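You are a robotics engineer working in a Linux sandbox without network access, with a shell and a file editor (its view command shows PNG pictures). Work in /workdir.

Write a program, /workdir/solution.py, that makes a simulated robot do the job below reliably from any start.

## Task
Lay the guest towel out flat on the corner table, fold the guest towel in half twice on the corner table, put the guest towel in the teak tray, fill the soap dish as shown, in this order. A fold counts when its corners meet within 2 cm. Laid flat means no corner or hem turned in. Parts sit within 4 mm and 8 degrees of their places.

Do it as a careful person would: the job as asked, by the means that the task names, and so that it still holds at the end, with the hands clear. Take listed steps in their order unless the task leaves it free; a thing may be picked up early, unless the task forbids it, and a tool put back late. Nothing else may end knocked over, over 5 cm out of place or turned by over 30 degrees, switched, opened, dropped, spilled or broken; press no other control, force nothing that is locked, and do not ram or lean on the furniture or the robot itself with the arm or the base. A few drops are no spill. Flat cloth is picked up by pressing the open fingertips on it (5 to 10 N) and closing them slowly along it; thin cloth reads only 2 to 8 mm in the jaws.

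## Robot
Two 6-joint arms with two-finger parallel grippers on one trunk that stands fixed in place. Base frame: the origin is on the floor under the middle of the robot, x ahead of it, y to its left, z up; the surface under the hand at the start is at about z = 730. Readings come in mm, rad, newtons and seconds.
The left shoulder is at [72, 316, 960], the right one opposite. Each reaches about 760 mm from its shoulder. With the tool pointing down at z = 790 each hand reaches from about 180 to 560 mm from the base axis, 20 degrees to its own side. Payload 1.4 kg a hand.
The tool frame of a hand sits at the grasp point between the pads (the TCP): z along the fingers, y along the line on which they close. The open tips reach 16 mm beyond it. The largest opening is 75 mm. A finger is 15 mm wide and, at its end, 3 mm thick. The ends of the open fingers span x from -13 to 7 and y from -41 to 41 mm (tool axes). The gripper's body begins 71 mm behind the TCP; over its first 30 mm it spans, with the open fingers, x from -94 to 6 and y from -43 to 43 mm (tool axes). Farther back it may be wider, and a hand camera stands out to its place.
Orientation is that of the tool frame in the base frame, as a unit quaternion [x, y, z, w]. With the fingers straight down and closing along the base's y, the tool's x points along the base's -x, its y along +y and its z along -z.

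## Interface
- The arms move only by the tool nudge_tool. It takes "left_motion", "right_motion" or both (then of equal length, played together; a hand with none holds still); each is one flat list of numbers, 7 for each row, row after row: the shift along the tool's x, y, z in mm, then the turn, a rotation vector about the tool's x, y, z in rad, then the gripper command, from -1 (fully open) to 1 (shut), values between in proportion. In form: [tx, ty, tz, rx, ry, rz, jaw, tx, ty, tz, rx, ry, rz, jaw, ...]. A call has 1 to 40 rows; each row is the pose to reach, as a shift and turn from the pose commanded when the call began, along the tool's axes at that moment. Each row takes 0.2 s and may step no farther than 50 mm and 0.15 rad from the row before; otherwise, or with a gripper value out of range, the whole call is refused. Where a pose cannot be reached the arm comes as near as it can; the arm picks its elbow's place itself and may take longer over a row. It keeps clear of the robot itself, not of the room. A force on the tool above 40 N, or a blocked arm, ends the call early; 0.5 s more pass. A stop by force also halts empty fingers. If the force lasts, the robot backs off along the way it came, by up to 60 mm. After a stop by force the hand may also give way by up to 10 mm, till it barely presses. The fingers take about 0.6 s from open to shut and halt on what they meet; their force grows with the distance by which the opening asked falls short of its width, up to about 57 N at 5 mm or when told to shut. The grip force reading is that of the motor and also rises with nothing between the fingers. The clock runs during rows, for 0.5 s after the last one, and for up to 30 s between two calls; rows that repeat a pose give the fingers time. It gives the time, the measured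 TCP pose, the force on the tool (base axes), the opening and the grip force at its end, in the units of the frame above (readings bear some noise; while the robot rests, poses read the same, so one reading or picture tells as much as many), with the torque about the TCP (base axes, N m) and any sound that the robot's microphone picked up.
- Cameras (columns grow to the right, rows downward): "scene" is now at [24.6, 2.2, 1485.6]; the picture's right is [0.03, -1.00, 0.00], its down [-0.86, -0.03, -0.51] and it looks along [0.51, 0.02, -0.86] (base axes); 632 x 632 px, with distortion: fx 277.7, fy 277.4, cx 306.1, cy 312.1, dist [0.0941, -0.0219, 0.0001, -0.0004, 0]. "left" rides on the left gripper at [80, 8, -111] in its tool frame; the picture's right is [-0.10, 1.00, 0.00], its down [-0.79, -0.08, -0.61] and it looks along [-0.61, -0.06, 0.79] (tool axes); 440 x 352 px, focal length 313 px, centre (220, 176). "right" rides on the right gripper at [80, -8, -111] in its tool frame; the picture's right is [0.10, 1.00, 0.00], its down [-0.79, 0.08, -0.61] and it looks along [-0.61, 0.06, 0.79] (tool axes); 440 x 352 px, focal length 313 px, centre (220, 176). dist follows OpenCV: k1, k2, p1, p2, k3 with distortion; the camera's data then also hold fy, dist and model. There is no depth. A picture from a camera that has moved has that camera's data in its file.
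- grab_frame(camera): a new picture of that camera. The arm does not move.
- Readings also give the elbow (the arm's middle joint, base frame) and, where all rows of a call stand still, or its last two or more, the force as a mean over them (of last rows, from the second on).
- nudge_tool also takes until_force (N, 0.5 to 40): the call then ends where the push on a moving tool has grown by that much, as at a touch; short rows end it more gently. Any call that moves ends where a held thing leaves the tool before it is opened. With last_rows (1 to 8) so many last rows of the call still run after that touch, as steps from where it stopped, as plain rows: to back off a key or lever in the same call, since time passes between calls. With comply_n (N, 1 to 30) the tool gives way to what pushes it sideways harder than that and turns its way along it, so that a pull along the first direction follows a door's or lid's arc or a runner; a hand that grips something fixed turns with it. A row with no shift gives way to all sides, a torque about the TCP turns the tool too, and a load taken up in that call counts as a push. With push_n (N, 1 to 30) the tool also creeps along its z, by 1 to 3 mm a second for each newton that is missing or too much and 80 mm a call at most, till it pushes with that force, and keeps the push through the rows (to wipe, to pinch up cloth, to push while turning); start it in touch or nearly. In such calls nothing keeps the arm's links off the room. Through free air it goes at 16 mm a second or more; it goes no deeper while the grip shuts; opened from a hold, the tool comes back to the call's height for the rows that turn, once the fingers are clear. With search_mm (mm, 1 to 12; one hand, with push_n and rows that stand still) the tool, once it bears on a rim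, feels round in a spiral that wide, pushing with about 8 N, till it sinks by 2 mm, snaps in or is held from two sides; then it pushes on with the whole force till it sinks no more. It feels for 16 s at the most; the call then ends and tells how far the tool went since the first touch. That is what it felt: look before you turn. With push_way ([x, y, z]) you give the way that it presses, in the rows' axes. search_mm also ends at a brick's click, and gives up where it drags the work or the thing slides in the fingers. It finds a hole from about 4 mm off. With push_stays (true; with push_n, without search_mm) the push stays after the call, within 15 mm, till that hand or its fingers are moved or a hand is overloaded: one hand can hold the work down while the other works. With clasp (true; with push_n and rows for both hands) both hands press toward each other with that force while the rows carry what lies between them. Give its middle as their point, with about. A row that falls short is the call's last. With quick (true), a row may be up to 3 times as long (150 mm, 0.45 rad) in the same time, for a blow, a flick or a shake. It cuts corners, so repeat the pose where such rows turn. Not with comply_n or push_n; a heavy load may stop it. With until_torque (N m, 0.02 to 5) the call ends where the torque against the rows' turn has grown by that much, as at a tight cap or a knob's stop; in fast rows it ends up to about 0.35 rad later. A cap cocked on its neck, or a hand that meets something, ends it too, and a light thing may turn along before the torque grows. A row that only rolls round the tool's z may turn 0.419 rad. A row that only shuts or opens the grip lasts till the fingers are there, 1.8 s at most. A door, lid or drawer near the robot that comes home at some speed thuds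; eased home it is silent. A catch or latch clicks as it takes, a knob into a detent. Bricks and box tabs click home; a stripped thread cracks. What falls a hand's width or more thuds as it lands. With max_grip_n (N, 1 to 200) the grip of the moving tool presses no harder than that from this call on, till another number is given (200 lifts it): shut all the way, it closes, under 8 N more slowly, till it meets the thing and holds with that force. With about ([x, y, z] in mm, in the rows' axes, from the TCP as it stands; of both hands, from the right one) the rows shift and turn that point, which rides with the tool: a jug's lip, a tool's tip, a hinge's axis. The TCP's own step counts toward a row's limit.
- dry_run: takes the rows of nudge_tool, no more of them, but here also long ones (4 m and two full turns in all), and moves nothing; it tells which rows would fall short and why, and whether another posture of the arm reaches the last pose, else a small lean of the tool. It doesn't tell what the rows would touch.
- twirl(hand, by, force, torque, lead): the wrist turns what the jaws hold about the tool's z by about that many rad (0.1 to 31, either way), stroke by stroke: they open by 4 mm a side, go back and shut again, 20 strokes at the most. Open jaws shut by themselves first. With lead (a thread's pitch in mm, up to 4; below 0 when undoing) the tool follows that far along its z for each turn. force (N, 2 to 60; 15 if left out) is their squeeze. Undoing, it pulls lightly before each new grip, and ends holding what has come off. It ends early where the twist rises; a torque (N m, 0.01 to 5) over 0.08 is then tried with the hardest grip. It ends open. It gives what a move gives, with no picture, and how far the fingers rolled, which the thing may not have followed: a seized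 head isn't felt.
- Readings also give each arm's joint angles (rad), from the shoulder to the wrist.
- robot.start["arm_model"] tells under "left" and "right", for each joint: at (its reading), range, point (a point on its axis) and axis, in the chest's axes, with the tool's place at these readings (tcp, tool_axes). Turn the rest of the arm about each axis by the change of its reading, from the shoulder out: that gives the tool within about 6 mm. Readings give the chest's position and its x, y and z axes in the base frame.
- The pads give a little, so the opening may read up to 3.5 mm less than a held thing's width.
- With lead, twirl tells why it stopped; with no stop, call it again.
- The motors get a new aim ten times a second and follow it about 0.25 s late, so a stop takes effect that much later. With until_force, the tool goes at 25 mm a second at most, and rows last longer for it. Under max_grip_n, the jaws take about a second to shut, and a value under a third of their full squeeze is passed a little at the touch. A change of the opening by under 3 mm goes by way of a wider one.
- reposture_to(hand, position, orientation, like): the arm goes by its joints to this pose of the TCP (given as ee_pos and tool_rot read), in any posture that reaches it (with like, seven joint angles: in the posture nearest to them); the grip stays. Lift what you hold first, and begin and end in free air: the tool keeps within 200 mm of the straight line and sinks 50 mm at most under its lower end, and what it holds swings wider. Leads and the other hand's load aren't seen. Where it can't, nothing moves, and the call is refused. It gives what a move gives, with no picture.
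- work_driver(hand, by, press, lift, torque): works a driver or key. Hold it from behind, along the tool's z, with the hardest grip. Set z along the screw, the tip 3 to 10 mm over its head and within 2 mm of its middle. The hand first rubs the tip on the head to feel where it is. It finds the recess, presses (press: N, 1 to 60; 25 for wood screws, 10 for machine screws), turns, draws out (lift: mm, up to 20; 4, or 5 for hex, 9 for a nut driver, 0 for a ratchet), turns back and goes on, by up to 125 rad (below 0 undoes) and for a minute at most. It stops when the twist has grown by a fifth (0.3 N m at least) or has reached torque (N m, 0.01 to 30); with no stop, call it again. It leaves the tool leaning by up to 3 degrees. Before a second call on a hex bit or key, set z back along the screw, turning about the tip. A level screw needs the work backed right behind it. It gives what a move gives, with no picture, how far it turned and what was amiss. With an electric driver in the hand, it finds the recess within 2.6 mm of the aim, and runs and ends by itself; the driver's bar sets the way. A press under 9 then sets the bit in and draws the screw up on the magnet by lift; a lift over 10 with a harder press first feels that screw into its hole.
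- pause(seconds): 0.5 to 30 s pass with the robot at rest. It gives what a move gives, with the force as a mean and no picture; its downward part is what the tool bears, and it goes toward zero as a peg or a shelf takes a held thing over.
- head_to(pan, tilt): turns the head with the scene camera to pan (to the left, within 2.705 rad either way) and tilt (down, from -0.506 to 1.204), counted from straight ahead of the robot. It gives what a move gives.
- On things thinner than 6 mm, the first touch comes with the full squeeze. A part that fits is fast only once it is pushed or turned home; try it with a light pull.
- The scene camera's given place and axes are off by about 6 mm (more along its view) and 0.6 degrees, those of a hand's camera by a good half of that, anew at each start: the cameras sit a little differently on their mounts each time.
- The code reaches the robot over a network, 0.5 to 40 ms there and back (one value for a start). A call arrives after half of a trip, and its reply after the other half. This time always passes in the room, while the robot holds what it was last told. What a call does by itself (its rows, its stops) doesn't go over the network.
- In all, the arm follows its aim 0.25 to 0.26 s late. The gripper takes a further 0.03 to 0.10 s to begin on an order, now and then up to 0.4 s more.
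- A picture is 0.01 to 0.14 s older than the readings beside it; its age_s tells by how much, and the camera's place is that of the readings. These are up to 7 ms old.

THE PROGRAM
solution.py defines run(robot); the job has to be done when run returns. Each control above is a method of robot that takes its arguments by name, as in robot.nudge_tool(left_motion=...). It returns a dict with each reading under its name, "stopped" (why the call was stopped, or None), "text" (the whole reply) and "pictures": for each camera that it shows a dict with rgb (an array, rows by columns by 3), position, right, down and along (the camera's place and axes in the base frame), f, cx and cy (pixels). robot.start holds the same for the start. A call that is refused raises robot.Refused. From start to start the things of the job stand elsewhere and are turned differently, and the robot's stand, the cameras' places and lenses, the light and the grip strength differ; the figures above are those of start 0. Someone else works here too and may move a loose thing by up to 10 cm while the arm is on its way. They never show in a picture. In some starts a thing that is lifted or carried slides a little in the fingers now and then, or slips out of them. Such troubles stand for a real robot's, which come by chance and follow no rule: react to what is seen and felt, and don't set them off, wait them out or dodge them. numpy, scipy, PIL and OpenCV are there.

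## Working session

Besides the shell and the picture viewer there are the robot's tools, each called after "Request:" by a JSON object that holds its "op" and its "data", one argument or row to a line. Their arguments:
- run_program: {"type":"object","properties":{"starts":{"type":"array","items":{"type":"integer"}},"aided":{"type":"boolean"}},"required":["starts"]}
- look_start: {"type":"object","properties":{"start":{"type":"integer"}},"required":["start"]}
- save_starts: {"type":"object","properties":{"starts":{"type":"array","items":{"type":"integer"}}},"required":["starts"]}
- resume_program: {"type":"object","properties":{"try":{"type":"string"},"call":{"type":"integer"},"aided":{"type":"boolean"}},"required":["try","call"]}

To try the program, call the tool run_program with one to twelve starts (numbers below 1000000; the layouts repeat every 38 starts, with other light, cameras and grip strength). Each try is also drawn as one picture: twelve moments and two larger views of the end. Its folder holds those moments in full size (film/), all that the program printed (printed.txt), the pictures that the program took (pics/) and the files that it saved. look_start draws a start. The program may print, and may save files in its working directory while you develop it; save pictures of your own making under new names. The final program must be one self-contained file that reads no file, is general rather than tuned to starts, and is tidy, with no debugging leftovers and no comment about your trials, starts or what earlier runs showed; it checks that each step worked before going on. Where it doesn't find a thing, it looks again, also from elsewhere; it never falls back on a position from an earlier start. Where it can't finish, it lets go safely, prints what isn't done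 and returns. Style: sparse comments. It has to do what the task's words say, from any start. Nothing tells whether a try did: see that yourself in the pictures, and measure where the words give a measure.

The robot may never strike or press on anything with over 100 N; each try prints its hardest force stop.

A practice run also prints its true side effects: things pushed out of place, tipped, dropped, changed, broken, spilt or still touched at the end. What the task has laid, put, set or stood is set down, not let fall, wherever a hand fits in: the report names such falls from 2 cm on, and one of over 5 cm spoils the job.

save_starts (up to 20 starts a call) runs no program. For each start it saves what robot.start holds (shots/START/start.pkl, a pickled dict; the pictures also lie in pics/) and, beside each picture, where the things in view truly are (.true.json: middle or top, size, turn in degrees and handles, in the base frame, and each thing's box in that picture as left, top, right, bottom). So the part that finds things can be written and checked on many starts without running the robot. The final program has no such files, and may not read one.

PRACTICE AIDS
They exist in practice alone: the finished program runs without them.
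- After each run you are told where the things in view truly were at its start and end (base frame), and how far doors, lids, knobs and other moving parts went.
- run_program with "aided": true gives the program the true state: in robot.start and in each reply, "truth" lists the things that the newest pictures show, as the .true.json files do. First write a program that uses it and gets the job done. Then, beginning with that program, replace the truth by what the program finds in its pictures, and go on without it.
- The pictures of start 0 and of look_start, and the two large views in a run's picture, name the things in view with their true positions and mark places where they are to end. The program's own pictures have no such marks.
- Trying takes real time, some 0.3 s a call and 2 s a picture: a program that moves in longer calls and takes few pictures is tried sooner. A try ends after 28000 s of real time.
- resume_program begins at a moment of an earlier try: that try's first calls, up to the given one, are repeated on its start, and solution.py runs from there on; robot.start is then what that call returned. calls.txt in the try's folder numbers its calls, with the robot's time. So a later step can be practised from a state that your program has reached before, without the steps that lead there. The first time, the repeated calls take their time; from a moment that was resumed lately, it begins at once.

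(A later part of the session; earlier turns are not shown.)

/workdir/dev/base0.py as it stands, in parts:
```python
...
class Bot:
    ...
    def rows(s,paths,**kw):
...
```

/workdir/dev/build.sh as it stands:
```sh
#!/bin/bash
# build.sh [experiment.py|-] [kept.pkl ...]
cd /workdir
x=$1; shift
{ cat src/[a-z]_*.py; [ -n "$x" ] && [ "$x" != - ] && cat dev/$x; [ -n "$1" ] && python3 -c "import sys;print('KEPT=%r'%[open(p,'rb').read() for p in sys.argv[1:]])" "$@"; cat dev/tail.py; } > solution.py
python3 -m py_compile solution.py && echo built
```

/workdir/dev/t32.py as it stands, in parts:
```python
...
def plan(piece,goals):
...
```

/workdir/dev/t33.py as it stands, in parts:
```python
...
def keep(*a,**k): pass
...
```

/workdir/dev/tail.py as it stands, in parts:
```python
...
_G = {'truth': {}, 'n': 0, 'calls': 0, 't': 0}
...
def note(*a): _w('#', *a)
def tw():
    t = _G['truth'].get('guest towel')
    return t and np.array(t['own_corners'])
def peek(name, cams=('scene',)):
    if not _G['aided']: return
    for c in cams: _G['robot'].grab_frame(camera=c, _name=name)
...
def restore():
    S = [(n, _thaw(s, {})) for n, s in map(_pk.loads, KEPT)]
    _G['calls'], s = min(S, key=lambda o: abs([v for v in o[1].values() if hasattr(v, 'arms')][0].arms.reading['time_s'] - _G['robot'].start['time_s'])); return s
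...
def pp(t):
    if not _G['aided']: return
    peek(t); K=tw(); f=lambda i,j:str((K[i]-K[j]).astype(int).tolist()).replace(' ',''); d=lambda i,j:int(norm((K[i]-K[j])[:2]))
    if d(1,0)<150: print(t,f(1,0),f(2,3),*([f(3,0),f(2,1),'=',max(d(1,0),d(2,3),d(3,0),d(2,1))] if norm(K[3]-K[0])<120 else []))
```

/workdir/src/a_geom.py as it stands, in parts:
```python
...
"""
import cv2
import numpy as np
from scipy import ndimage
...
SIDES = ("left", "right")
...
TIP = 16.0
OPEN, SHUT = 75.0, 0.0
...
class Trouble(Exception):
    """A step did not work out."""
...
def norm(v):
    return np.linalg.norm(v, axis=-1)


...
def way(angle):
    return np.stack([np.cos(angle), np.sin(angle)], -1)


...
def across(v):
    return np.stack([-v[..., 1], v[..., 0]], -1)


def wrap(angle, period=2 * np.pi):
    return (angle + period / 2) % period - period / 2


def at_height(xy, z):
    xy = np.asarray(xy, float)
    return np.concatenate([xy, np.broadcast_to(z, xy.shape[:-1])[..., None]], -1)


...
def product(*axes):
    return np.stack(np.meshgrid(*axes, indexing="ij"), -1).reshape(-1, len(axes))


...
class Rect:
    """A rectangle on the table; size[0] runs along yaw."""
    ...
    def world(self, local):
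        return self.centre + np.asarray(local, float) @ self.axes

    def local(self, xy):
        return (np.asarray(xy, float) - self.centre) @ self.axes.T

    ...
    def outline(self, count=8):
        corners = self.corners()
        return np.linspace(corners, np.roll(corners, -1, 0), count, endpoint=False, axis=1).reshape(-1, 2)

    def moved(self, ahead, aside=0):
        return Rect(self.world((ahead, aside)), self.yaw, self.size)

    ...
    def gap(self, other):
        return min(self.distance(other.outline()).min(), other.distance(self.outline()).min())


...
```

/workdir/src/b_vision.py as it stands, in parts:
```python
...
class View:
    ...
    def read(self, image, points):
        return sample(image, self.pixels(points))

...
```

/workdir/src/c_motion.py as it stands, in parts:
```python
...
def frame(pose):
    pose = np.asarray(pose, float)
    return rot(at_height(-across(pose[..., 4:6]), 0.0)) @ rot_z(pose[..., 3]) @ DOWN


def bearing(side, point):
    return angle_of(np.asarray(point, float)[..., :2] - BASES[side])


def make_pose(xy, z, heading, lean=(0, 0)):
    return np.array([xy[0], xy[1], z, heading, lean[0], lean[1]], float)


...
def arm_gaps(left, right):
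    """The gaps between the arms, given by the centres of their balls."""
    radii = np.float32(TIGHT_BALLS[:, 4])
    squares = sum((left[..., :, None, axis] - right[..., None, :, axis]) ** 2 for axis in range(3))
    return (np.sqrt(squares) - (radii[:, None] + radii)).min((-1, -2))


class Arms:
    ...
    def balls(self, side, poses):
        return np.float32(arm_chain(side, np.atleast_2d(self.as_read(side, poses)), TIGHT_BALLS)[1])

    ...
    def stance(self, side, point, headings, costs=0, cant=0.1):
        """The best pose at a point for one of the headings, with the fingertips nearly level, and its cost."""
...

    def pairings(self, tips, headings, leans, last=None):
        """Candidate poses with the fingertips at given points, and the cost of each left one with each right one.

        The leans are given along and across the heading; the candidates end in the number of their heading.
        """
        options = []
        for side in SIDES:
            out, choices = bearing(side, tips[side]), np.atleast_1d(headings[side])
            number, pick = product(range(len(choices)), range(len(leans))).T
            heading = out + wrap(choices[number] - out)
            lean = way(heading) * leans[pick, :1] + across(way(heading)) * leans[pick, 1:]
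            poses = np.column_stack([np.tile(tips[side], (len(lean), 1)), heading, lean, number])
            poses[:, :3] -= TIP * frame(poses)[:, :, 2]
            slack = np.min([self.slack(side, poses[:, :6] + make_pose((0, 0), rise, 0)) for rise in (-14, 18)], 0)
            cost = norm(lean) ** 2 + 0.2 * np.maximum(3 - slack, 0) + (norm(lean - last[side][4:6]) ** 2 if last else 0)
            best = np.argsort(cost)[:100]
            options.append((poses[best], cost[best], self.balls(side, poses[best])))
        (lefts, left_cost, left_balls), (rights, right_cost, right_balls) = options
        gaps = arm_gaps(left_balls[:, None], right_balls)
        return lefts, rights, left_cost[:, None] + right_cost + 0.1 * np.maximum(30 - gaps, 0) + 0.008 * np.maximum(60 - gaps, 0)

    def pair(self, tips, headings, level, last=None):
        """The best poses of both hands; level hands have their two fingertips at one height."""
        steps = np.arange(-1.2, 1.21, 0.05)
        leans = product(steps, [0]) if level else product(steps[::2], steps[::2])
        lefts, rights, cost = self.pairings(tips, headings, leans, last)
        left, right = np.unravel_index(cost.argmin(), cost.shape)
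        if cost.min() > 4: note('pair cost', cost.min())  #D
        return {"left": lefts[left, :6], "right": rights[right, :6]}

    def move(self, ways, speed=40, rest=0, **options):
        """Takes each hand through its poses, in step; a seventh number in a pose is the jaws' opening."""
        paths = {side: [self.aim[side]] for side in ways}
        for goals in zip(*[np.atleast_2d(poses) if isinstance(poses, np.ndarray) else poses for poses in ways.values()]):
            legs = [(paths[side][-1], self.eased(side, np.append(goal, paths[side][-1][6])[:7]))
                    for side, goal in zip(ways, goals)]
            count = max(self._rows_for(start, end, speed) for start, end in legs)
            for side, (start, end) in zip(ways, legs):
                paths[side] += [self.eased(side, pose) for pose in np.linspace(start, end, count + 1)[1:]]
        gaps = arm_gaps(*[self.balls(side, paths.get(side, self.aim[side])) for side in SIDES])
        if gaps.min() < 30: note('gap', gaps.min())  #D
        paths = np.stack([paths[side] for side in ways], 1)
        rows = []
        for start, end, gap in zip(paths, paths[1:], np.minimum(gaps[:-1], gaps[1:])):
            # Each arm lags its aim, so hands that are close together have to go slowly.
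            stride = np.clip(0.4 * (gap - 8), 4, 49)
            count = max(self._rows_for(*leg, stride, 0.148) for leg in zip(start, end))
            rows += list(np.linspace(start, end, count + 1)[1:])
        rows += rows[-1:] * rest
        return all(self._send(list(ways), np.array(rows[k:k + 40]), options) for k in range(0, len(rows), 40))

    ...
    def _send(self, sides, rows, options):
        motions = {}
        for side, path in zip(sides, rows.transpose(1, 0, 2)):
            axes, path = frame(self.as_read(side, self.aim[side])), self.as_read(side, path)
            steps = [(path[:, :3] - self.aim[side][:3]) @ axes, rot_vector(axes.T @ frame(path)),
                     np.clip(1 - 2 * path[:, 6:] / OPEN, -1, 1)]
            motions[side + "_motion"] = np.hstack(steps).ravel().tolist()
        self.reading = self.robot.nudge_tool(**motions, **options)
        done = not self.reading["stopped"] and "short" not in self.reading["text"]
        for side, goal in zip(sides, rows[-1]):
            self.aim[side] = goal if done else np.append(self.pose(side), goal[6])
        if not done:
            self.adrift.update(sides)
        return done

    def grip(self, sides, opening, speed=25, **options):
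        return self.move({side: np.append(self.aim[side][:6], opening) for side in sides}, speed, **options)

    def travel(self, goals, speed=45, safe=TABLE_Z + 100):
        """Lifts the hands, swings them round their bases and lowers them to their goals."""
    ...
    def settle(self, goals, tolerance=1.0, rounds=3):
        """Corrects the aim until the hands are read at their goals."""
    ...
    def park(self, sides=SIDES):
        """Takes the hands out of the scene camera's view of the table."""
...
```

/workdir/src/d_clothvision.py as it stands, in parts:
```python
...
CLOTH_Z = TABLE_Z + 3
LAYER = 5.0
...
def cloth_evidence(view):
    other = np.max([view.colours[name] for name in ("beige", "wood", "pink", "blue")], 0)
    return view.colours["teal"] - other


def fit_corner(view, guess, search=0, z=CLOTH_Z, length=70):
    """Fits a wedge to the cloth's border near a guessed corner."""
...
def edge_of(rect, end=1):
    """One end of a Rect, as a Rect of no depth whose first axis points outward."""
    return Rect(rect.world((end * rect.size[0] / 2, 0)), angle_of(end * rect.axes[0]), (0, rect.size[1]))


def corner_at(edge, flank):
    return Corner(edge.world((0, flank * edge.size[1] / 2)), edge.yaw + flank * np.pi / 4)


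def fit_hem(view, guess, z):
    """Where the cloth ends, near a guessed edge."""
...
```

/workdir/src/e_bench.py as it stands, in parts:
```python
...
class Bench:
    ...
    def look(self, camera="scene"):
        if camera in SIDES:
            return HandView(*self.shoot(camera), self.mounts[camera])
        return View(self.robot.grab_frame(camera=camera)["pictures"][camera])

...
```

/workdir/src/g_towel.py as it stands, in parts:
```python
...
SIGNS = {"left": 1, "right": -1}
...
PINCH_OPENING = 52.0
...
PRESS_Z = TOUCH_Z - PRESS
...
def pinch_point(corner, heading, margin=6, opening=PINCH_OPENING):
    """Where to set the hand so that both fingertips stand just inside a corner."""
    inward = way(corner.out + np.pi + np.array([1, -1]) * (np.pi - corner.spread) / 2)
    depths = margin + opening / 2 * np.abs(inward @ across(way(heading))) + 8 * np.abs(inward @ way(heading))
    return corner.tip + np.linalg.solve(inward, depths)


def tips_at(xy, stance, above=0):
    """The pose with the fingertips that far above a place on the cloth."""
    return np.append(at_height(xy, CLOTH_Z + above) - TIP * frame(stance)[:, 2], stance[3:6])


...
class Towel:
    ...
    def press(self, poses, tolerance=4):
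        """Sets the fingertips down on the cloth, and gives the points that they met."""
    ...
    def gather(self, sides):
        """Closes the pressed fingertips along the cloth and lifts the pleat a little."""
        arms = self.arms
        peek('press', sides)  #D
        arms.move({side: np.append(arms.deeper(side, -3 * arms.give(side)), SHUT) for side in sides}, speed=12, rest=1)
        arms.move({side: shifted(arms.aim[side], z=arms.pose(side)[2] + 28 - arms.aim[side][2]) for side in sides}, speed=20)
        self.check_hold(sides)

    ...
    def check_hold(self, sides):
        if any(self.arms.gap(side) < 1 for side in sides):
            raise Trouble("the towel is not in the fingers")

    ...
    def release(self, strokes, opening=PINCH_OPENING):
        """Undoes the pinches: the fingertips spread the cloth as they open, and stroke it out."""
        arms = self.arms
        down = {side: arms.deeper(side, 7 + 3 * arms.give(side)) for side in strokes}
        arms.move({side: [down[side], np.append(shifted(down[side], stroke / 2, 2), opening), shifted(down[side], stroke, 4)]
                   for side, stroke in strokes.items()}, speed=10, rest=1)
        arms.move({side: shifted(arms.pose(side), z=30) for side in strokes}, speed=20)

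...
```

```bash
cd /workdir; sed -n 70,110p dev/old_d_clothvision.py; echo -------; cat dev/x20.py; echo -------; cat dev/x22.py; echo ------; cat dev/x23.py; echo; cat dev/t33.py; cat dev/sh.py; cat dev/lg.sh; ls runs | tail -20
```

```text
    return Rect(centre, rect.yaw, np.ptp(rect.local(outline), axis=0))


def fit_stripe(view, point, heading, length, z=CLOTH_Z):
    """The point on the middle of the white stripe beside a given one, the stripe's heading, and how well it shows."""
    white = (ramp(view.colours["teal"], 1, 0) * ramp(view.light, -1.5, -1) * 2 - 1) * view.clear
    offsets = np.array([5, 9, 10.5, 12, 13, 14.5, 16, 19])
    along, aside = product(np.linspace(-15, length, 24), np.append(offsets, -offsets)).T
    trials = product(np.arange(-40, 40.1, 0.5), np.arange(-10, 11) * 0.02)
    ahead = way(heading + trials[:, 1:])
    points = point + ahead * along[:, None] + across(ahead) * (aside + trials[:, :1])[..., None]
    values = (view.read(white, at_height(points, z)) * np.sign(STRIPE / 2 - np.abs(aside))).mean(1)
    shift, turn = trials[values > values.max() - 0.02].mean(0)
    return point + across(way(heading + turn)) * shift, heading + turn, values.max()


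def fit_edge(view, point, inward, z):
    """The point on the cloth's border that lies in line with a given one."""
    depth, aside = product([-7, -3, 3, 7], [-45, -38, -31, 31, 38, 45]).T
    shifts = np.arange(-25, 26.0)
    points = point + way(inward) * (depth + shifts[:, None])[..., None] + across(way(inward)) * aside[:, None]
    values = (view.read(cloth_evidence(view) * view.clear, at_height(points, z)) * np.sign(depth)).mean(1)
    return point + way(inward) * shifts[values > values.max() - 0.03].mean()


-------
def pp(t):
    peek(t); K=tw(); f=lambda i,j:str((K[i]-K[j]).astype(int).tolist()).replace(' ',''); d=lambda i,j:int(norm((K[i]-K[j])[:2]))
    print(t,f(1,0),f(2,3),*([f(3,0),f(2,1),'=',max(d(1,0),d(2,3),d(3,0),d(2,1))] if d(3,0)<200 else []))
def taut(E,k): return {s:E[s]+k*unit(E[s]-E[OTHER[s]]) for s in E}
def lay1(w,E,runs=(230,300)):
    E=taut(E,4); m=(E['left']+E['right'])/2; d=w.site.axes[1]*(1 if m[1]<-30 else -1)
    w.follow(E,[((0,0),120),((0,0),250)],speed=20,rest=3); pp('up'); keep('up1',w=w,E=E)
    for k,run in enumerate(runs):
        if k: w.follow(E,[(d*150,130),(d*60,230)],speed=25)
        w.follow(E,[(d*(230-run),250)],speed=20,rest=2)
        w.follow(E,[(d*(230-run+g),z) for g,z in trailing(225,run)],speed=20,rest=1); pp('down%d'%run)
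    w.let_go(E,d); w.arms.park(); pp('half'); keep('half',w=w)
def lay2(w,E,runs=(120,200)):
    E=taut(E,3); d=-w.site.axes[0]
    w.follow(E,[((0,0),160)],speed=20,rest=3); pp('up'); keep('up2',w=w,E=E)
    for run in runs:
        w.follow(E,[((90-run)*d,160)],speed=20,rest=2)
        w.follow(E,[((90-run+g)*d,z+8) for g,z in trailing(125,run)],speed=15,rest=1); pp('down%d'%run)
    w.let_go(E,d); w.arms.park(); pp('q'); keep('q',w=w)
def experiment(robot):
    b=Bench(robot); b.survey(); a=b.arms
    b.calibrate('left','dish'); b.calibrate('right','tray'); b.refresh()
    site=choose_site(b); home=b.things['tray']
    if site.gap(home)<CLEARANCE: slide_tray(b,tray_berth(b,site))
    w=Towel(b,site); w.home=home; keep('heap',w=w); w.lay_flat(); keep('flat',w=w); print('flat',_G['t'],_G['truth']['guest towel']['lies_open'])
    E=w.take_middle(); peek('held',SIDES); lay1(w,E)
    E=w.take_half(); peek('held',SIDES); print([a.gap(s) for s in SIDES]); lay2(w,E)
-------
def pp(t):
    peek(t); K=tw(); f=lambda i,j:str((K[i]-K[j]).astype(int).tolist()).replace(' ',''); d=lambda i,j:int(norm((K[i]-K[j])[:2]))
    print(t,f(1,0),f(2,3),*([f(3,0),f(2,1),'=',max(d(1,0),d(2,3),d(3,0),d(2,1))] if d(3,0)<200 else []))
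def taut(E,k): return {s:E[s]+k*unit(E[s]-E[OTHER[s]]) for s in E}
def lay1(w,E,runs=(230,300)):
    E=taut(E,4); m=(E['left']+E['right'])/2; d=w.site.axes[1]*(1 if m[1]<-30 else -1)
    w.follow(E,[((0,0),120),((0,0),250)],speed=20,rest=3); pp('up'); keep('up1',w=w,E=E)
    for k,run in enumerate(runs):
        if k: w.follow(E,[(d*150,130),(d*60,230)],speed=25)
        w.follow(E,[(d*(230-run),250)],speed=20,rest=2)
        w.follow(E,[(d*(230-run+g),z) for g,z in trailing(225,run)],speed=20,rest=1); pp('down%d'%run)
    w.let_go(E,d); w.arms.park(); pp('half'); keep('half',w=w)
def lay2(w,E,runs=(120,200)):
    E=taut(E,3); d=-w.site.axes[0]
    w.follow(E,[((0,0),160)],speed=20,rest=3); pp('up'); keep('up2',w=w,E=E)
    for run in runs:
        w.follow(E,[((90-run)*d,160)],speed=20,rest=2)
        w.follow(E,[((90-run+g)*d,z+8) for g,z in trailing(125,run)],speed=15,rest=1); pp('down%d'%run)
    w.let_go(E,d); w.arms.park(); pp('q'); keep('q',w=w)
def experiment(robot):
    w=restore()['w']; w.__class__=Folder; a=w.arms; w.view=None
    E=w.take_middle(); peek('held',SIDES); w.view=None; lay1(w,E)
    E=w.take_half(); peek('held',SIDES); print([a.gap(s) for s in SIDES]); w.view=None; lay2(w,E)
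------
def experiment(robot):
    w=restore()['w']; fold_twice(w)

exec(open('load.py').read())
LOG=[]
def note(*a): LOG.append(a)
def pp(t): LOG.append((t,))
def peek(*a): pass
def keep(*a,**k): pass
def send(self,sides,rows,o):
    for s,g in zip(sides,rows[-1]): self.aim[s]=g
    sl=min(self.slack(s,rows[:,k,:6]).min() for k,s in enumerate(sides))
    if sl<-2: LOG.append(('slack',sl))
    self.n+=len(rows); return True
def fit_corner(v,c,*a,**k): c.fit=1; return c
def fit_hem(v,g,z): global HEM; HEM=g.moved(-15); return HEM
def register(*a): return np.zeros(2)
cloth_evidence=lambda v:np.ones((632,632),np.float32)
def mk(n):
    st=pickle.load(open('/workdir/shots/%d/start.pkl'%n,'rb'))
    class R: start=dict(st,left_ft_force=[0,0,9],right_ft_force=[0,0,9])
    b=Bench(R); a=b.arms; a._send=send.__get__(a); a.pose=lambda s:a.aim[s][:6].copy(); a.adrift=set(); a.n=0
    v=View(PICS[n]); b.look=lambda *x:v; b.survey(); return b
PICS={}
for f in sorted(glob.glob('/workdir/runs/*/p001_s*.pkl')):
    n=int(f.split('start')[1].split('/')[0])
    if n not in PICS and n<38: PICS[n]=pic(f)[0]
if __name__=='__main__':
  for n in map(int,sys.argv[1:]) if sys.argv[1:] else sorted(PICS):
    b=mk(n); a=b.arms; site=choose_site(b); w=Towel(b,site); HEM=None; LOG.clear(); a.n=0
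    def outline():
        a.park(); return (site if HEM is None else Rect(HEM.world((-125,0)),site.yaw,(250,300))),0
    w.outline=outline; t=time.time(); fold_twice(w)
    o=[x[0] if len(x)==1 else '%s%d'%(x[0][0],x[1]) if x[0] in('gap','slack','pair cost') else '|%.1f e%d g%d s%d %s'%(x[1],x[2][1],x[3][1],x[5],x[6].astype(int)) if x[0]=='hold' else '' for x in LOG]; o=[x for x in o if x]
    print(n,site.centre.astype(int),a.n,'%.0fs'%(time.time()-t),*[x for i,x in enumerate(o) if not i or x!=o[i-1]])
# sh.py cols run:pattern[:mode] ...   mode: t(top) T(top fine) r(raw) h(raw half) c(scene crop)
exec(open('/workdir/dev/load.py').read())
ims=[]
for a in sys.argv[2:]:
    run,pat,mode=(a.split(':')+['t'])[:3]
    for f in sorted(set(f for q in pat.split(',') for f in pics(run,q))):
        p=pic(f)[0]; m=mode if 'dist' in p or mode in 'rh' else 'r'
        im={'t':lambda:topim(p),'T':lambda:topim(p,size=(600,400),step=1.4),'s':lambda:topim(p,size=(760,520),step=3),'r':lambda:bgr(p['rgb']),'h':lambda:cv2.resize(bgr(p['rgb']),None,fx=.6,fy=.6,interpolation=cv2.INTER_AREA),'c':lambda:bgr(p['rgb'][130:430,120:500])}[m]()
        ims.append(label(im,f.split('start')[1][:-4]))
save(ims,int(sys.argv[1]))
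#!/bin/bash
# lg.sh run from-pattern count
grep -m1 -A$3 -- "$2" /workdir/runs/$1*/log.txt | sed -E 's/\.[0-9]+([] ])/\1/g; s/\.([] ])/\1/g; s/ +/ /g; s/\[ /[/g; s/hand out of reach, approached as far as the arm can//g; s/the arm would//g' | cut -c1-${4:-210}
047_start28
047_start32
047_start33
047_start8
048_start16
048_start37
048_start6
049_start13
049_start15
049_start25
049_start26
049_start33
049_start8
050_start17
051_start26
052_start25
053_start26
054_start26
055_start26
056_start26
```

View /workdir/start0/pics/000_scene.png

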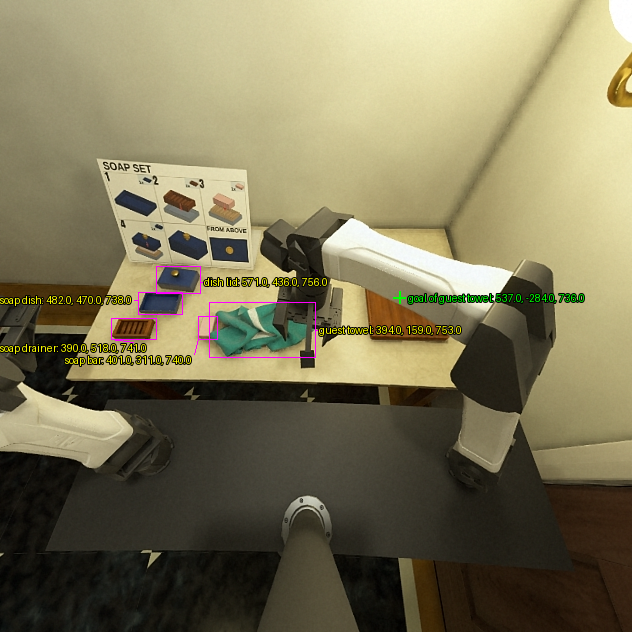

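```bash
cd /workdir; ls -tr dev | tr '\n' ' '; echo; for f in $(ls -tr dev/x*.py dev/e*.py 2>/dev/null); do echo "$f: $(date -r $f +%H:%M) $(grep -o 'def [a-z_0-9A-Z]*' $f | cut -c5- | tr '\n' ' ')"; done; cat runs/052_start25/printed.txt | head -20; cat runs/051_start26/printed.txt | head; ls dev/*.md dev/*.txt 2>/dev/null
```

```text
mont.py lay.py kin0.py e1.py e2.py show.py tops.py e3.py e4.py base0.py e5.py e6.py feas.py lamp.py e7.py fit0.py dishfits.pkl col.py t_survey.py t_corner.py x1.py t_site.py sh.py x2.py x3.py x4.py x5.py x6.py x7.py z.py t_part.py load.py x8.py pairs.py x10.py x9.py t_pair.py vb.sh x12.py t_pair2.py x14.py x13.py x15.py t_guard.py t_pair3.py x16.py x11.py x17.py t_pair4.py x18.py x19.py t_guard2.py old_g_towel.py x20.py lg.sh t_guard3.py t_guard4.py x21.py old2_g_towel.py t30.py x22.py slim.py build.sh t31.py old_h_fold.py t32.py tail.py old_d_clothvision.py x23.py t33.py 
dev/e1.py: 00:29 run 
dev/e2.py: 00:33 run sn 
dev/e3.py: 00:37 run 
dev/e4.py: 00:40 run 
dev/e5.py: 00:47 run 
dev/e6.py: 00:50 run 
dev/e7.py: 01:00 lean run view 
dev/x1.py: 01:32 experiment 
dev/x2.py: 01:47 experiment 
dev/x3.py: 02:06 quad experiment 
dev/x4.py: 02:09 quad experiment 
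dev/x5.py: 02:15 experiment 
dev/x6.py: 02:27 nip trail mism experiment 
dev/x7.py: 02:34 experiment 
dev/x8.py: 02:48 side_view fold2 sc experiment 
dev/x10.py: 03:44 pp lowtip experiment 
dev/x9.py: 03:57 stripe sc pp lay1 experiment 
dev/x12.py: 04:13 stripe sc pp opts best experiment 
dev/x14.py: 04:25 stripe sc pp opts best fold1 trail fold2 experiment 
dev/x13.py: 04:33 stripe sc pp opts best pp pair fold1 fold2 on_edge experiment 
dev/x15.py: 04:40 experiment probe 
dev/x16.py: 04:52 stripe sc pp pair line letgo fold1 fold2 experiment 
dev/x11.py: 05:01 stripe sc pp opts best experiment 
dev/x17.py: 05:12 stripe sc pp pair line letgo fold2 on_edge spin at experiment 
dev/x18.py: 05:27 stripe sc pp follow letgo fold1 lay1 fold2 lay2 experiment 
dev/x19.py: 05:48 experiment rnd 
dev/x20.py: 06:05 pp taut lay1 lay2 experiment 
dev/x21.py: 06:44 pp taut lay1 lay2 experiment 
dev/x22.py: 07:00 pp taut lay1 lay2 experiment 
dev/x23.py: 08:10 experiment 
up [14,-29,0] [7,-17,3]
down230 [6,-31,0] [3,-11,-4]
down300 [5,-21,-1] [5,-17,-4]
half [5,-20,0] [5,-17,-4]
[7.8, 9.0]
up [16,-31,-33] [0,-20,-19] [30,-13,-17] [14,-2,-3] = 34
down120 [55,-35,0] [6,-22,-1] [60,-14,7] [11,-1,6] = 65
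down200 [54,-32,1] [20,-25,4] [39,-10,3] [5,-3,6] = 62
q [52,-34,1] [19,-26,4] [38,-12,3] [5,-4,6] = 62
calls 169 sim 338.1 real 938
up [14,-46,-16] [11,-4,-10]
down230 [13,-58,4] [12,-32,0]
down300 [36,-1,0] [9,-22,0]
half [34,-14,0] [9,-22,0]
[10.1, 7.6]
up [-17,-28,17] [13,-32,19] [2,-6,4] [32,-10,6] = 34
down120 [-54,-40,1] [-10,-30,-3] [9,-5,3] [53,5,-1] = 67
down200 [-34,-37,1] [-16,-33,-4] [3,-3,4] [21,1,-1] = 50
q [-33,-37,1] [-16,-32,-4] [4,-4,4] [21,1,-1] = 49
calls 166 sim 327.4 real 623
```

```bash
cd /workdir; cat dev/x3.py dev/x6.py dev/x8.py dev/x10.py | cut -c1-220
```

```text
def quad(w):
    v=w.bench.look(); Q=towel_quad(v,towel_outline(v,w.bench.table)); c=np.mean([q.tip for q in Q],0)
    return {('far' if (q.tip-c)@w.site.axes[0]>0 else 'near','left' if (q.tip-c)@w.site.axes[1]>0 else 'right'):q for q in Q}
def experiment(robot):
    S=restore(); w=S['w']; a=w.arms; b=w.bench
    Q=quad(w); H={'left':-1.57,'right':0.}
    st={s:a.stance(s,at_height(pinch_point(Q['near',s],H[s]),PRESS_Z),H[s])[0] for s in SIDES}
    w.pinch({s:Q['near',s] for s in SIDES},st)
    W={}
    for s in SIDES:
        p0=a.aim[s][:2]; p1=pinch_point(Q['far',s],H[s])-[23*(s=='left'),0]
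        W[s]=[make_pose(p0+(p1-p0)*t,TOUCH_Z+h,H[s]) for t,h in ((.15,60),(.45,100),(.8,60),(1,8))]
    a.move(W,speed=20,rest=1); peek('a',('scene','left','right'))
    w.release(SIDES); peek('b',('scene','left','right'))
def nip(w,poses,opening):
    a=w.arms
    lag={s:a.aim[s][:2]-a.pose(s)[:2] for s in poses}
    a.move({s:np.append(shifted(p,lag[s],12),opening) for s,p in poses.items()},speed=15,rest=1)
    a.settle({s:shifted(p,z=12) for s,p in poses.items()},1.5,2)
    a.move({s:shifted(a.aim[s],z=p[2]-PRESS-a.aim[s][2]) for s,p in poses.items()},speed=15,rest=1); peek('press',list(poses))
    note('miss',{s:a.pose(s)[:2]-p[:2] for s,p in poses.items()})
    a.move({s:np.append(shifted(a.aim[s],z=6),0) for s in poses},speed=14,rest=1)
def trail(w,start,d,L,rate=20):
    a=w.arms
    st=[(0,L+15),(100,L-20),(100+.5*L,.5*L),(100+.82*L,.15*L),(100+.92*L,2)]
    a.move({s:[shifted(p,d*x,z) for x,z in st] for s,p in start.items()},speed=rate,rest=1)
def mism(): 
    K=tw(); note('corners',K.astype(int).tolist(),'pairs',[int(norm(K[i]-K[j])) for i,j in ((0,3),(1,2),(0,1),(2,3),(0,2),(1,3))])
def experiment(robot):
    S=restore(); w=S['w']; a=w.arms; b=w.bench; site=w.site
    Q,_=w.quad(); P={}; E={}
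    for s in SIDES:
        n,f=Q['near',s].tip,Q['far',s].tip; E[s]=unit(f-n)
        P[s],c=a.stance(s,at_height((n+f)/2-SIGNS[s]*across(E[s])*18,TOUCH_Z),angle_of(E[s])+np.array([-1,1])*np.pi/2)
    T={}
    for e,k in (('far',1),('near',-1)):
        g={s:np.append(shifted(P[s],k*75*E[s],25),52) for s in SIDES}
        a.travel(g) if k==1 else a.move(g,rest=1)
        for s in SIDES: T[e,s]=fit_corner(b.look(s),Q[e,s],27); note(e,s,T[e,s].tip,T[e,s].tip-Q[e,s].tip,T[e,s].fit)
    for s in SIDES:
        n,f=T['near',s].tip,T['far',s].tip; note('edge',norm(f-n))
        P[s][:2]=(n+f)/2-SIGNS[s]*across(E[s])*18-frame(P[s])[:2]@[-3,0,TIP]
    nip(w,P,52)
    span=norm(P['left'][:2]-P['right'][:2]); note('span',span)
    H={s:make_pose(site.world((120,SIGNS[s]*(span+10)/2)),TOUCH_Z,P[s][3]-wrap(P[s][3]-site.yaw-np.pi/2,np.pi)) for s in SIDES}
    a.move({s:[shifted(P[s],z=150),shifted(H[s],z=160)] for s in SIDES},speed=20,rest=2); peek('a',['scene','left','right'])
    trail(w,H,-site.axes[0],124); peek('b',['scene','left','right'])
    a.move({s:np.append(shifted(a.aim[s],-site.axes[0]*15,5),60) for s in SIDES},speed=14,rest=1)
    a.move({s:shifted(a.aim[s],-site.axes[0]*20,70) for s in SIDES},speed=20); peek('c',SIDES)
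    a.park(); peek('d'); mism(); keep('half',w=w,home=S['home'])
    Q,o=w.quad(); c=np.mean([q.tip for q in Q.values()],0); h=angle_of(Q['near','left'].tip-Q['near','right'].tip)-np.pi/2
    s='right'; P=make_pose(c+[5,8],TOUCH_Z+3,h)
    a.travel({s:np.append(shifted(P,z=25),70)}); v=b.look(s)
    g=Grid(Rect(P,h,(110,120)),1.); m=1-v.chart(v.colours['teal'],g,736); m*=v.chart(v.light,g,736)>-1.2
    prof=ndimage.uniform_filter1d(m.mean(1),20); off=prof.argmax()-60; note('stripe',off,prof.max())
    P=shifted(P,across(way(h))*off); nip(w,{s:P},70)
    H=make_pose(site.world((0,-150)),TOUCH_Z+5,site.yaw)
    a.move({s:[shifted(P,z=250),shifted(H,z=250)]},speed=20,rest=2); peek('e',[s,'scene']); mism()
    trail(w,{s:H},site.axes[1],215); peek('f',[s,'scene'])
    a.move({s:np.append(shifted(a.aim[s],site.axes[1]*15,5),70)},speed=14,rest=1)
    a.move({s:shifted(a.aim[s],site.axes[1]*20,70)},speed=20); peek('g',[s])
    a.move({s:shifted(a.aim[s],-site.axes[1]*220)},rest=1); peek('h',[s])
    a.park(); peek('i'); mism(); keep('quarter',w=w,home=S['home'])
def side_view(w,s,xy,h,name):
    a=w.arms; a.travel({s:np.append(make_pose(np.array(xy)-70*way(h),770,h,0.5*way(h)),75)}); peek(name,[s])
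def fold2(w):
    a=w.arms; b=w.bench; site=w.site
    Q,o=w.quad(); c=np.mean([q.tip for q in Q.values()],0); h=angle_of(Q['near','left'].tip-Q['near','right'].tip)-np.pi/2
    s='right'; P=make_pose(c,TOUCH_Z+3,h)
    a.travel({s:np.append(shifted(P,z=25),70)}); v=b.look(s)
    m=(1-v.colours['teal'])*ramp(v.light,-1.5,-1)*v.clear
    def sc(t):
        t=np.asarray(t)[...,None,:]; u,d=product(np.linspace(-45,45,19),[-16,-13,-7,-4,4,7,13,16]).T
        pts=c+way(h+t[...,1])*u[:,None]+across(way(h))*(d+t[...,0])[...,None]
        return (v.read(m,at_height(pts,738))*np.sign(10-abs(d))).mean(-1)
    T=product(np.arange(-35,36,2),np.arange(-3,4)*.05); t,val=climb(sc,T[sc(T).argmax()],[1,.02]); note('stripe',t[0],np.degrees(t[1]),val)
    P=make_pose(c+across(way(h))*t[0],TOUCH_Z+3,h+t[1]); w.press({s:P},1.5); note('miss',a.pose(s)-P); w.gather([s]); peek('held',[s])
    w.trail({s:make_pose(site.world((0,170)),TOUCH_Z+7,site.yaw)},site.axes[1],220,320)
def experiment(robot):
    b=Bench(robot); b.survey(); a=b.arms
    b.calibrate('left','dish'); b.calibrate('right','tray'); b.refresh()
    site=choose_site(b); home=b.things['tray']
    note('site',site.centre,b.table.local(site.centre),{n:int(site.gap(r)) for n,r in b.things.items()})
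    if site.gap(home)<CLEARANCE: slide_tray(b,tray_berth(b,site))
    w=Towel(b,site); keep('heap',w=w,home=home); w.spread(); keep('edge',w=w,home=home); w.lay(); keep('flat',w=w,home=home)
    w.fold_lengthwise(); K=tw(); K=K[np.argsort(K[:,1])]
    side_view(w,'left',K[3,:2]-[50,0],-1.57,'end'); a.park(); peek('half'); pairs('half'); keep('half',w=w,home=home)
    fold2(w); a.park(); peek('quarter'); pairs('quarter'); keep('quarter',w=w,home=home)
    side_view(w,'right',tw().mean(0)[:2]-[50,0],1.57,'end')
def pp(t):
    peek(t); K=tw(); pairs(t); print(t,'3-0',K[3]-K[0],'2-1',K[2]-K[1],'1-0',K[1]-K[0],'max',int(norm(K[:,None]-K).max()))
def lowtip(xy,z,h,d,lean,op):
    "pose with the lower fingertip at xy,z; fingers point along d"
    st=make_pose((0,0),0,h,lean*d); up=at_height(d*np.cos(lean),np.sin(lean))
    return np.r_[at_height(xy,z)-TIP*frame(st)[:,2]+up*(op/2+3),st[3:],op]
def experiment(robot):
    S=restore(); w=S['w']; a=w.arms; b=w.bench; site=w.site
    s='right'; OP=50; LEAN=.85
    Q,o=w.quad(); n,f=Q['near',s].tip,Q['far',s].tip; h=angle_of(f-n); u=across(way(h)); mid=(n+f)/2+15*way(h)
    OP=64; a.travel({s:np.append(make_pose(mid+35*u,TOUCH_Z+35,h),OP)}); v=b.look(s)
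    c=fit_corner(v,Q['far',s],27,z=738); note(c.tip-f,c.fit); mid+=c.tip-f
    w.press({s:make_pose(mid+(OP/2+6)*u,TOUCH_Z-4,h)},1.5); w.gather([s]); peek('d',[s]); print(a.gap(s)); pp('held')
    p0=mid
    a.move({s:[make_pose(p0+60*u,900,h,0*u),make_pose(p0+10*u,980,h,0*u)]},speed=20,rest=2); pp('up')
    K=tw(); end=K[K[:,2]<750].mean(0); d=(end[:2]-p0)@u; note('d',d)
    st=make_pose((0,0),0,h,-0.2*u)
    way_=[tips_at(p0+x*u,st,z) for x,z in ((d-230,190),(d-130,110),(d-88,50),(d-78,32))]
    note(a.slack(s,np.array(way_)))
    a.move({s:way_},speed=20,rest=2); pp('down'); peek('down',[s])
    a.grip([s],75,speed=12); peek('open',[s]); pp('open')
    a.move({s:[shifted(a.aim[s],50*u,0),shifted(a.aim[s],110*u,-5),shifted(a.aim[s],110*u,80)]},speed=15); peek('out',[s])
    a.park(); pp('q')
```

```bash
cd /workdir; for d in $(ls -d runs/0[1-4]*); do [ -f $d/printed.txt ] && echo "$d $(date -r $d/printed.txt +%H:%M) $(grep -E '^(half|q|open|quarter) ' $d/printed.txt | tr -s ' ' | tr '\n' '|' | cut -c1-170)"; done | grep '|'
```

```text
runs/021_start17 03:19 q 3-0 [ 5. 20. 2.] 2-1 [19. 17. 7.] 1-0 [-18. -14. 3.] max 41|
runs/023_start17 03:23 open 3-0 [-7. 1. 6.] 2-1 [ 17. 2. -10.] 1-0 [-80. -51. 29.] max 99|q 3-0 [-7. 1. 6.] 2-1 [30. 4. -4.] 1-0 [-87. -50. 33.] max 105|
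runs/024_start17 03:29 q 3-0 [ 0. 25. 0.] 2-1 [ 7. -3. 9.] 1-0 [18. 12. 0.] max 31|
runs/025_start17 03:35 q 3-0 [-2. 9. 11.] 2-1 [ -9. -63. 0.] 1-0 [-31. -24. 0.] max 103|
runs/026_start17 03:41 q 3-0 [ 6. -8. 3.] 2-1 [ 31. -43. 3.] 1-0 [-10. -4. -5.] max 53|
runs/027_start17 03:44 open 3-0 [-5. -5. 6.] 2-1 [ 87. 213. 3.] 1-0 [-108. -275. 20.] max 296|q 3-0 [-4. -5. 6.] 2-1 [ 63. 270. 16.] 1-0 [-108. -275. 20.] max 296|
runs/028_start17 03:47 open 3-0 [-7. 0. 6.] 2-1 [13. 24. 9.] 1-0 [ -20. -104. 23.] max 108|q 3-0 [-7. 0. 6.] 2-1 [ 7. 74. 15.] 1-0 [ -20. -103. 24.] max 107|
runs/030_start17 04:04 q 3-0 [ 7. 21. 1.] 2-1 [24. 16. -2.] 1-0 [ 1. -7. 3.] max 28|
runs/031_start17 04:13 q 3-0 [ 3. 14.] 2-1 [33. 9.] 1-0 [-20. -8. 0.] max 34|
runs/033_start17 04:23 half [ 43 -218 9] [ 301 -124 0] [295 -6 0] max 329|
runs/034_start17 04:30 half 3-0 [-8. -5.] 2-1 [-5. -4.] 1-0 [ 314. -378. 0.] max 492|q 3-0 [-17. 3.] 2-1 [28. 20.] 1-0 [-12. -26. -2.] max 34|
runs/036_start17 04:36 half [ 24 -142 1] [308 -59 5] [293 -16 0] max 313|
runs/040_start17 04:59 half [20 18 15] [ 20 309 0] [ 4 296 0] max 309|q [-40 75 1] [-155 191 -10] [-63 101 -10] max 245|
runs/041_start17 05:03 q 3-0 [ 2. 78.] 2-1 [81. 18.] 1-0 [-75. -29. 0.] max 131|
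runs/042_start17 05:07 q 3-0 [-8. 17.] 2-1 [44. 18.] 1-0 [-35. -23. 0.] max 48|
runs/045_start17 05:26 half [-45 -84 0] [-47 -26 0] [294 -33 0] max 342|q [ -57 -131 -3] [ 40 -113 1] [ 6 -7 -2] max 142|
runs/046_start17 05:35 half [ 24 -25 12] [20 -4 0] [297 -8 -1] max 317|q [-52 -40 0] [ 17 -46 0] [20 12 0] max 89|
runs/049_start15 06:22 half [30,-423,6] [23,-388,-2]|q [17,-466,-1] [-7,-466,14] [41,-21,-1] [17,-21,14] = 466|
runs/049_start25 06:26 half [-9,-8,-6] [-10,-5,-3]|q [20,-23,0] [-3,-23,3] [39,-25,6] [16,-25,9] = 46|
runs/049_start26 06:27 half [34,5,-1] [27,-7,0]|q [-9,-142,-7] [-63,-53,0] [72,-47,-7] [18,42,0] = 142|
runs/049_start8 06:41 half [21,-64,0] [38,-45,-1]|
```

```bash
cd /workdir; cp src/h_fold.py dev/old2_h_fold.py; cat > src/h_fold.py <<'EOF'
# ---------------------------------------------------------------- folding

PINCHES = {1: (5, PINCH_OPENING), 2: (15, 64), 4: (18, OPEN)}


class Hold:
    """Both hands on the corners of one edge of the towel, which lies there in so many layers."""

    def __init__(self, towel, edge, layers):
        self.towel, self.arms, self.edge = towel, towel.arms, edge
        self.margin, self.opening = PINCHES[layers]
        self.z = CLOTH_Z + (layers - 1) * LAYER / 2
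        self.offsets = {side: np.zeros(3) for side in SIDES}
        self.cost, self.flanks, self.spots, self.turns = min(map(self._plan, (1, -1)), key=lambda plan: plan[0])
        note('hold', self.cost, edge.centre, self.flanks, self.turns)  #D

    def _plan(self, sense):
        edge, turns = self.edge, np.array([1, -1]) * np.pi / 2
        flanks = {side: sense * SIGNS[side] for side in SIDES}
        spots = {side: self._pinch_point(corner_at(edge, flanks[side])) for side in SIDES}
        poses, cost = self.arms.pair({side: at_height(spots[side], self.z) for side in SIDES},
                                     {side: edge.yaw + turns for side in SIDES}, True)
        return (cost, flanks, {side: edge.local(spots[side]) for side in SIDES},
                {side: poses[side][3] - edge.yaw for side in SIDES})

    def _pinch_point(self, corner):
        return pinch_point(corner, self.edge.yaw + np.pi / 2, self.margin, self.opening) - 8 * np.sign(self.edge.local(corner.tip)[1]) * self.edge.axes[1]

    def poses(self, edge, height, last=None, apart=0):
        tips = {side: at_height(edge.world(self.spots[side]), self.z + height) + self.offsets[side] for side in SIDES}
        for side, tip in tips.items():
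            tip[1] += apart * SIGNS[side]
        return self.arms.pair(tips, {side: edge.yaw + self.turns[side] for side in SIDES}, height < 40, last)[0]

    def follow(self, stops, **options):
        """Takes the hands through (edge, height) stops, and gives their last poses."""
        poses = [self.arms.aim]
        for edge, height in stops:
            poses.append(self.poses(edge, height, poses[-1]))
        self.arms.move({side: [pair[side] for pair in poses[1:]] for side in SIDES}, **options)
        return poses[-1]

    def take(self):
        towel, edge = self.towel, self.edge
        corners = {side: fit_corner(towel.view, corner_at(edge, self.flanks[side]), 24, self.z) for side in SIDES}
        self.arms.travel({side: np.append(pose, self.opening) for side, pose in self.poses(edge, 70, apart=50).items()})
        self.follow([(edge, 32)], speed=25, rest=1)
        views = {side: towel.bench.look(side) for side in SIDES}
        seen = {side: fit_corner(views[side], corners[side], 36, self.z) for side in SIDES}
        note('take', *[(seen[s].tip - corners[s].tip, int(100 * seen[s].fit)) for s in SIDES])  #D
        if min(corner.fit for corner in seen.values()) < 0.15:
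            raise Trouble("the towel's corner is not where it was")
        self.spots = {side: edge.local(self._pinch_point(seen[side])) for side in SIDES}
        for side, met in towel.press(self.poses(edge, 0, self.arms.aim), 3).items():
            tip = fit_corner(views[side], seen[side], 12, met[2]).tip
            self.spots[side] = edge.local(corner_at(edge, self.flanks[side]).tip + met[:2] - tip)
            self.offsets[side] = at_height(tip - corners[side].tip, met[2] - self.z)
        note('spots', self.spots, self.offsets)  #D
        towel.gather(SIDES)

    def set_down(self, edge):
        self.arms.settle(self.follow([(edge, 6)], speed=15, rest=1), 2, 2)
        self.towel.check_hold(SIDES)
        pp('down'); peek('down', SIDES)  #D
        self.towel.release({side: np.zeros(2) for side in SIDES}, self.opening)
        peek('free', SIDES)  #D
        self.follow([(edge, 39)], speed=20)
        self.arms.move(self.poses(edge, 90, self.arms.aim, apart=50))


def fold(towel, edge, length, layers):
    """Lifts one end, trails the other half out under it, and sets the corners on the lower ones."""
    hold = Hold(towel, edge, layers)
    hold.take()
    upper = length / 2 + np.mean([spot[0] for spot in hold.spots.values()])
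    hanging = length / 2 + upper - hold.opening / 2
    hold.follow([(edge.moved(-0.15 * hanging), 0.35 * hanging)], speed=25)
    for _ in range(3):
        hold.follow([(edge.moved(-0.1 * hanging), 0.8 * hanging), (edge.moved(30), hanging + 22)], speed=25, rest=3)
        pp('up')  #D
        stops = [(0.25 * hanging, 0.87 * hanging), (0.6 * hanging, 0.58 * hanging), (0.65 * hanging, 0.8 * upper)]
        hold.follow([(edge.moved(-back), height) for back, height in stops], speed=20, rest=1)
        towel.check_hold(SIDES)
        view = towel.bench.look()
        pp('trail', 0)  #D
        hem = fit_hem(view, edge, hold.z)
        shown = [view.read(cloth_evidence(view), at_height(hem.world((-12, flank * (hem.size[1] / 2 - 14))), hold.z)) for flank in (1, -1)]
        note('hem', edge.local(hem.centre), np.degrees(hem.yaw - edge.yaw), shown)  #D
        if min(shown) > -0.4:
            break
    for side, flank in hold.flanks.items():
        lower = fit_corner(view, corner_at(hem, flank), 9, hold.z)
        note('lower', lower.tip - corner_at(hem, flank).tip, int(100 * lower.fit))  #D
        hold.offsets[side] += at_height((lower.tip - corner_at(hem, flank).tip) * (lower.fit > 0.5), layers * LAYER)
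    hold.follow([(hem.moved(-back * upper), share * upper + 8) for back, share in ((0.85, 0.7), (0.45, 0.5), (0.2, 0.25))], speed=20)
    hold.set_down(hem)


EOF
python3 - <<'EOF'
import re
p='/workdir/src/c_motion.py'; s=open(p).read()
a=s.index('    def pairings('); b=s.index('    def move(')
s=s[:a]+'''    def pair(self, tips, headings, level, last=None):
        """The best poses with the fingertips at given points, and their cost; level hands have both fingertips at one height."""
        steps, options = np.arange(-1.2, 1.21, 0.05), []
        leans = product(steps, [0]) if level else product(steps[::2], steps[::2])
        for side in SIDES:
            out, choices = bearing(side, tips[side]), np.atleast_1d(headings[side])
            number, pick = product(range(len(choices)), range(len(leans))).T
            heading = out + wrap(choices[number] - out)
            lean = way(heading) * leans[pick, :1] + across(way(heading)) * leans[pick, 1:]
            poses = np.column_stack([np.tile(tips[side], (len(lean), 1)), heading, lean])
            poses[:, :3] -= TIP * frame(poses)[:, :, 2]
            slack = np.min([self.slack(side, poses + make_pose((0, 0), rise, 0)) for rise in (-14, 18)], 0)
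            cost = norm(lean) ** 2 + 0.2 * np.maximum(3 - slack, 0) + (norm(lean - last[side][4:6]) ** 2 if last else 0)
            best = np.argsort(cost)[:100]
            options.append((poses[best], cost[best], self.balls(side, poses[best])))
        (lefts, left_cost, left_balls), (rights, right_cost, right_balls) = options
        gaps = arm_gaps(left_balls[:, None], right_balls)
        cost = left_cost[:, None] + right_cost + 0.1 * np.maximum(30 - gaps, 0) + 0.008 * np.maximum(60 - gaps, 0)
        left, right = np.unravel_index(cost.argmin(), cost.shape)
        return {"left": lefts[left], "right": rights[right]}, cost.min()

'''+s[b:]
open(p,'w').write(s)
p='/workdir/dev/tail.py'; s=open(p).read()
s=s[:s.index('def pp(t)')]+'''def pp(t, look=1):
    if not _G['aided']: return
    if look: peek(t)
    K=tw(); print(t,*['%d%d%s'%(i,j,str((K[i]-K[j]).astype(int).tolist()).replace(' ','')) for i,j in ((1,0),(2,3),(3,0),(2,1)) if norm(K[i]-K[j])<130])
'''
open(p,'w').write(s)
EOF
grep -n "left the tool" runs/05*/log.txt | head -5 | cut -c1-330; sed -n '1,3p' runs/052_start25/calls.txt | cut -c1-150; grep -n -B3 -A2 "keep half" runs/052_start25/log.txt | cut -c1-150; grep -n -E "^ *(4[0-4]|14[0-4])\b" runs/052_start25/calls.txt | cut -c1-100
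```

```text
runs/055_start26/log.txt:40:117 t204  l n7 [306.   74.3 789.6] [ 86   3 -29] F [0 1 0] g 3.7 r n7 [580.   73.  740.8] [ 45  68 -15] F [ 3  2 -1] g 0.0 !! stopped in row 3 (right hand): the held thing left the tool; the commanded pose is now the measured one ['right hand out of reach, approached as far as the arm can: row 2 (row 
runs/056_start26/log.txt:31:111 t193  l n16 [551.1  86.7 761.2] [-24  27 -12] F [ 1 -1  1] g 7.6 r n16 [319.8 108.1 752.8] [-46  -4   4] F [2 1 2] g 7.6 !! stopped in row 13 (left hand): the held thing left the tool; the commanded pose is now the measured one ['stopped in row 13 (left hand): the held thing left the tool; the com
runs/056_start26/log.txt:94:160 t294  l n13 [432.4 -85.  772.9] [-54  29 -37] F [ 1 -3  0] g 10.6 r n13 [542.2 -78.2 748. ] [37 18 10] F [ 6  3 -1] g 14.0 !! stopped in row 10 (right hand): the held thing left the tool; the commanded pose is now the measured one ['stopped in row 10 (right hand): the held thing left the tool; the
1 4.0 s nudge_tool
2 4.8 s reposture_to
3 5.5 s reposture_to
52-141 t272  l n12 [ 301.  -189.4  821.8] [  0   9 -25] F [ 3 -4 -1] g 60.2 r n12 [ 564.2 -334.6  827.4] [ 0 11 11] F [-5  0 -1] g 60.5
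53-142 t277  l n24 [ 333.5  486.1 1209.6] [34 69 52] F [1 0 1] g 60.2 r n24 [ 389.7 -300.1 1208.7] [ 0 84  0] F [ 0 -1 -2] g 60.5
54-143 pic p016_s_half [[276,-6,733],[281,-26,733],[577,-5,733],[572,12,737]] 0.51 754.0
55:@ keep half call 143
56-144 pic p017_s [[276,-6,733],[281,-26,733],[577,-5,733],[572,12,737]] 0.51 754.0
57-# outline [ 444.6 -120.5] 2.46 [304.  257.3] dent 14.4
40:40 86.5 s nudge_tool
41:41 86.5 s grab_frame
42:42 87.8 s nudge_tool
43:43 89.1 s nudge_tool
44:44 89.2 s grab_frame
140:140 269.0 s nudge_tool
141:141 272.0 s nudge_tool
142:142 277.4 s nudge_tool
143:143 277.4 s grab_frame
144:144 277.5 s grab_frame
```

```bash
cd /workdir; python3 - <<'EOF'
p='/workdir/src/c_motion.py'; s=open(p).read()
s=s.replace('''            self.adrift.update(sides)
        return done
''','''            self.adrift.update(sides)
        # Cloth that settles in the jaws ends a call just as a lost thing does.
        slip = re.search(r"row (\\d+).*left the tool", self.reading["stopped"] or "")
        if slip:
            return self.move(dict(zip(sides, rows[int(slip[1]) - 1:].transpose(1, 0, 2))), 45, **options)
        return done
''')
open(p,'w').write(s)
p='/workdir/src/a_geom.py'; s=open(p).read()
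s=s.replace('import cv2\n','import re\n\nimport cv2\n')
open(p,'w').write(s)
EOF
cat > dev/x24.py <<'EOF'
Folder=Towel
def strip_fold(w):
    a=w.arms; b=w.bench; box,_=w.outline(); s='right' if box.centre[1]<20 else 'left'; g=SIGNS[s]
    edge=edge_of(Rect(box.centre,box.yaw+np.pi/2,box.size[::-1]),g); out=edge.axes[0]; z=CLOTH_Z+2.5
    C=[fit_corner(w.view,corner_at(edge,f),20,z) for f in (1,-1)]; c=min(C,key=lambda c:c.tip[0])
    st,_=a.stance(s,at_height(edge.world((-50,0)),PRESS_Z),box.yaw,cant=0)
    a.travel({s:np.append(tips_at(c.tip+30*box.axes[0]-40*out,st,35),64)}); seen=fit_corner(b.look(s),c,30,z); off=seen.tip-c.tip; note(off,seen.fit)
    p=seen.tip+72*box.axes[0]-50*out; a.move({s:tips_at(p,st,30)}); met=w.press({s:tips_at(p,st,2.5)},2)[s]; w.gather([s]); print('gap',a.gap(s))
    dz=met[2]-CLOTH_Z; P=lambda xy,h,l:tips_at(xy,make_pose((0,0),0,st[3],l*out),h+dz)
    p=met[:2]; a.move({s:[P(p-60*out,150,0),P(p-60*out,330,.5),P(p+40*out,450,1.1)]},speed=25,rest=3); pp('up'); peek('up',[s])
    a.move({s:[P(p-70*out,385,1),P(p-220*out,250,.6),P(p-260*out,170,0)]},speed=20,rest=2); pp('trail')
    v=b.look(); hem=fit_hem(v,edge,z); k=fit_corner(v,min((corner_at(hem,f) for f in (1,-1)),key=lambda c:c.tip[0]),12,z); note('hem',edge.local(hem.centre),k.tip,k.fit)
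    p=p+k.tip-c.tip; st[3]+=hem.yaw-edge.yaw
    way_=[P(p-170*out,150,0),P(p-90*out,110,0),P(p-40*out,60,0),P(p,16,0)]; a.move({s:way_},speed=20,rest=1); a.settle({s:way_[-1]},2,2); pp('down'); peek('down',[s])
    w.release({s:np.zeros(2)},64); peek('free',[s]); a.park(); pp('q')
def experiment(robot):
    w=restore()['w']; box,_=w.outline(); flat=box.size[1]>400
    fold(w,edge_of(Rect(box.centre,box.yaw,(300,500 if flat else min(box.size[1],250))),-1),300,2-flat)
    w.outline(); pp('done',0); keep('done',w=w)
    if flat: strip_fold(w)
EOF
dev/build.sh x24.py runs/052_start25/keep_half.pkl runs/049_start25/keep_flat.pkl runs/049_start26/keep_flat.pkl
```

```text
built
```

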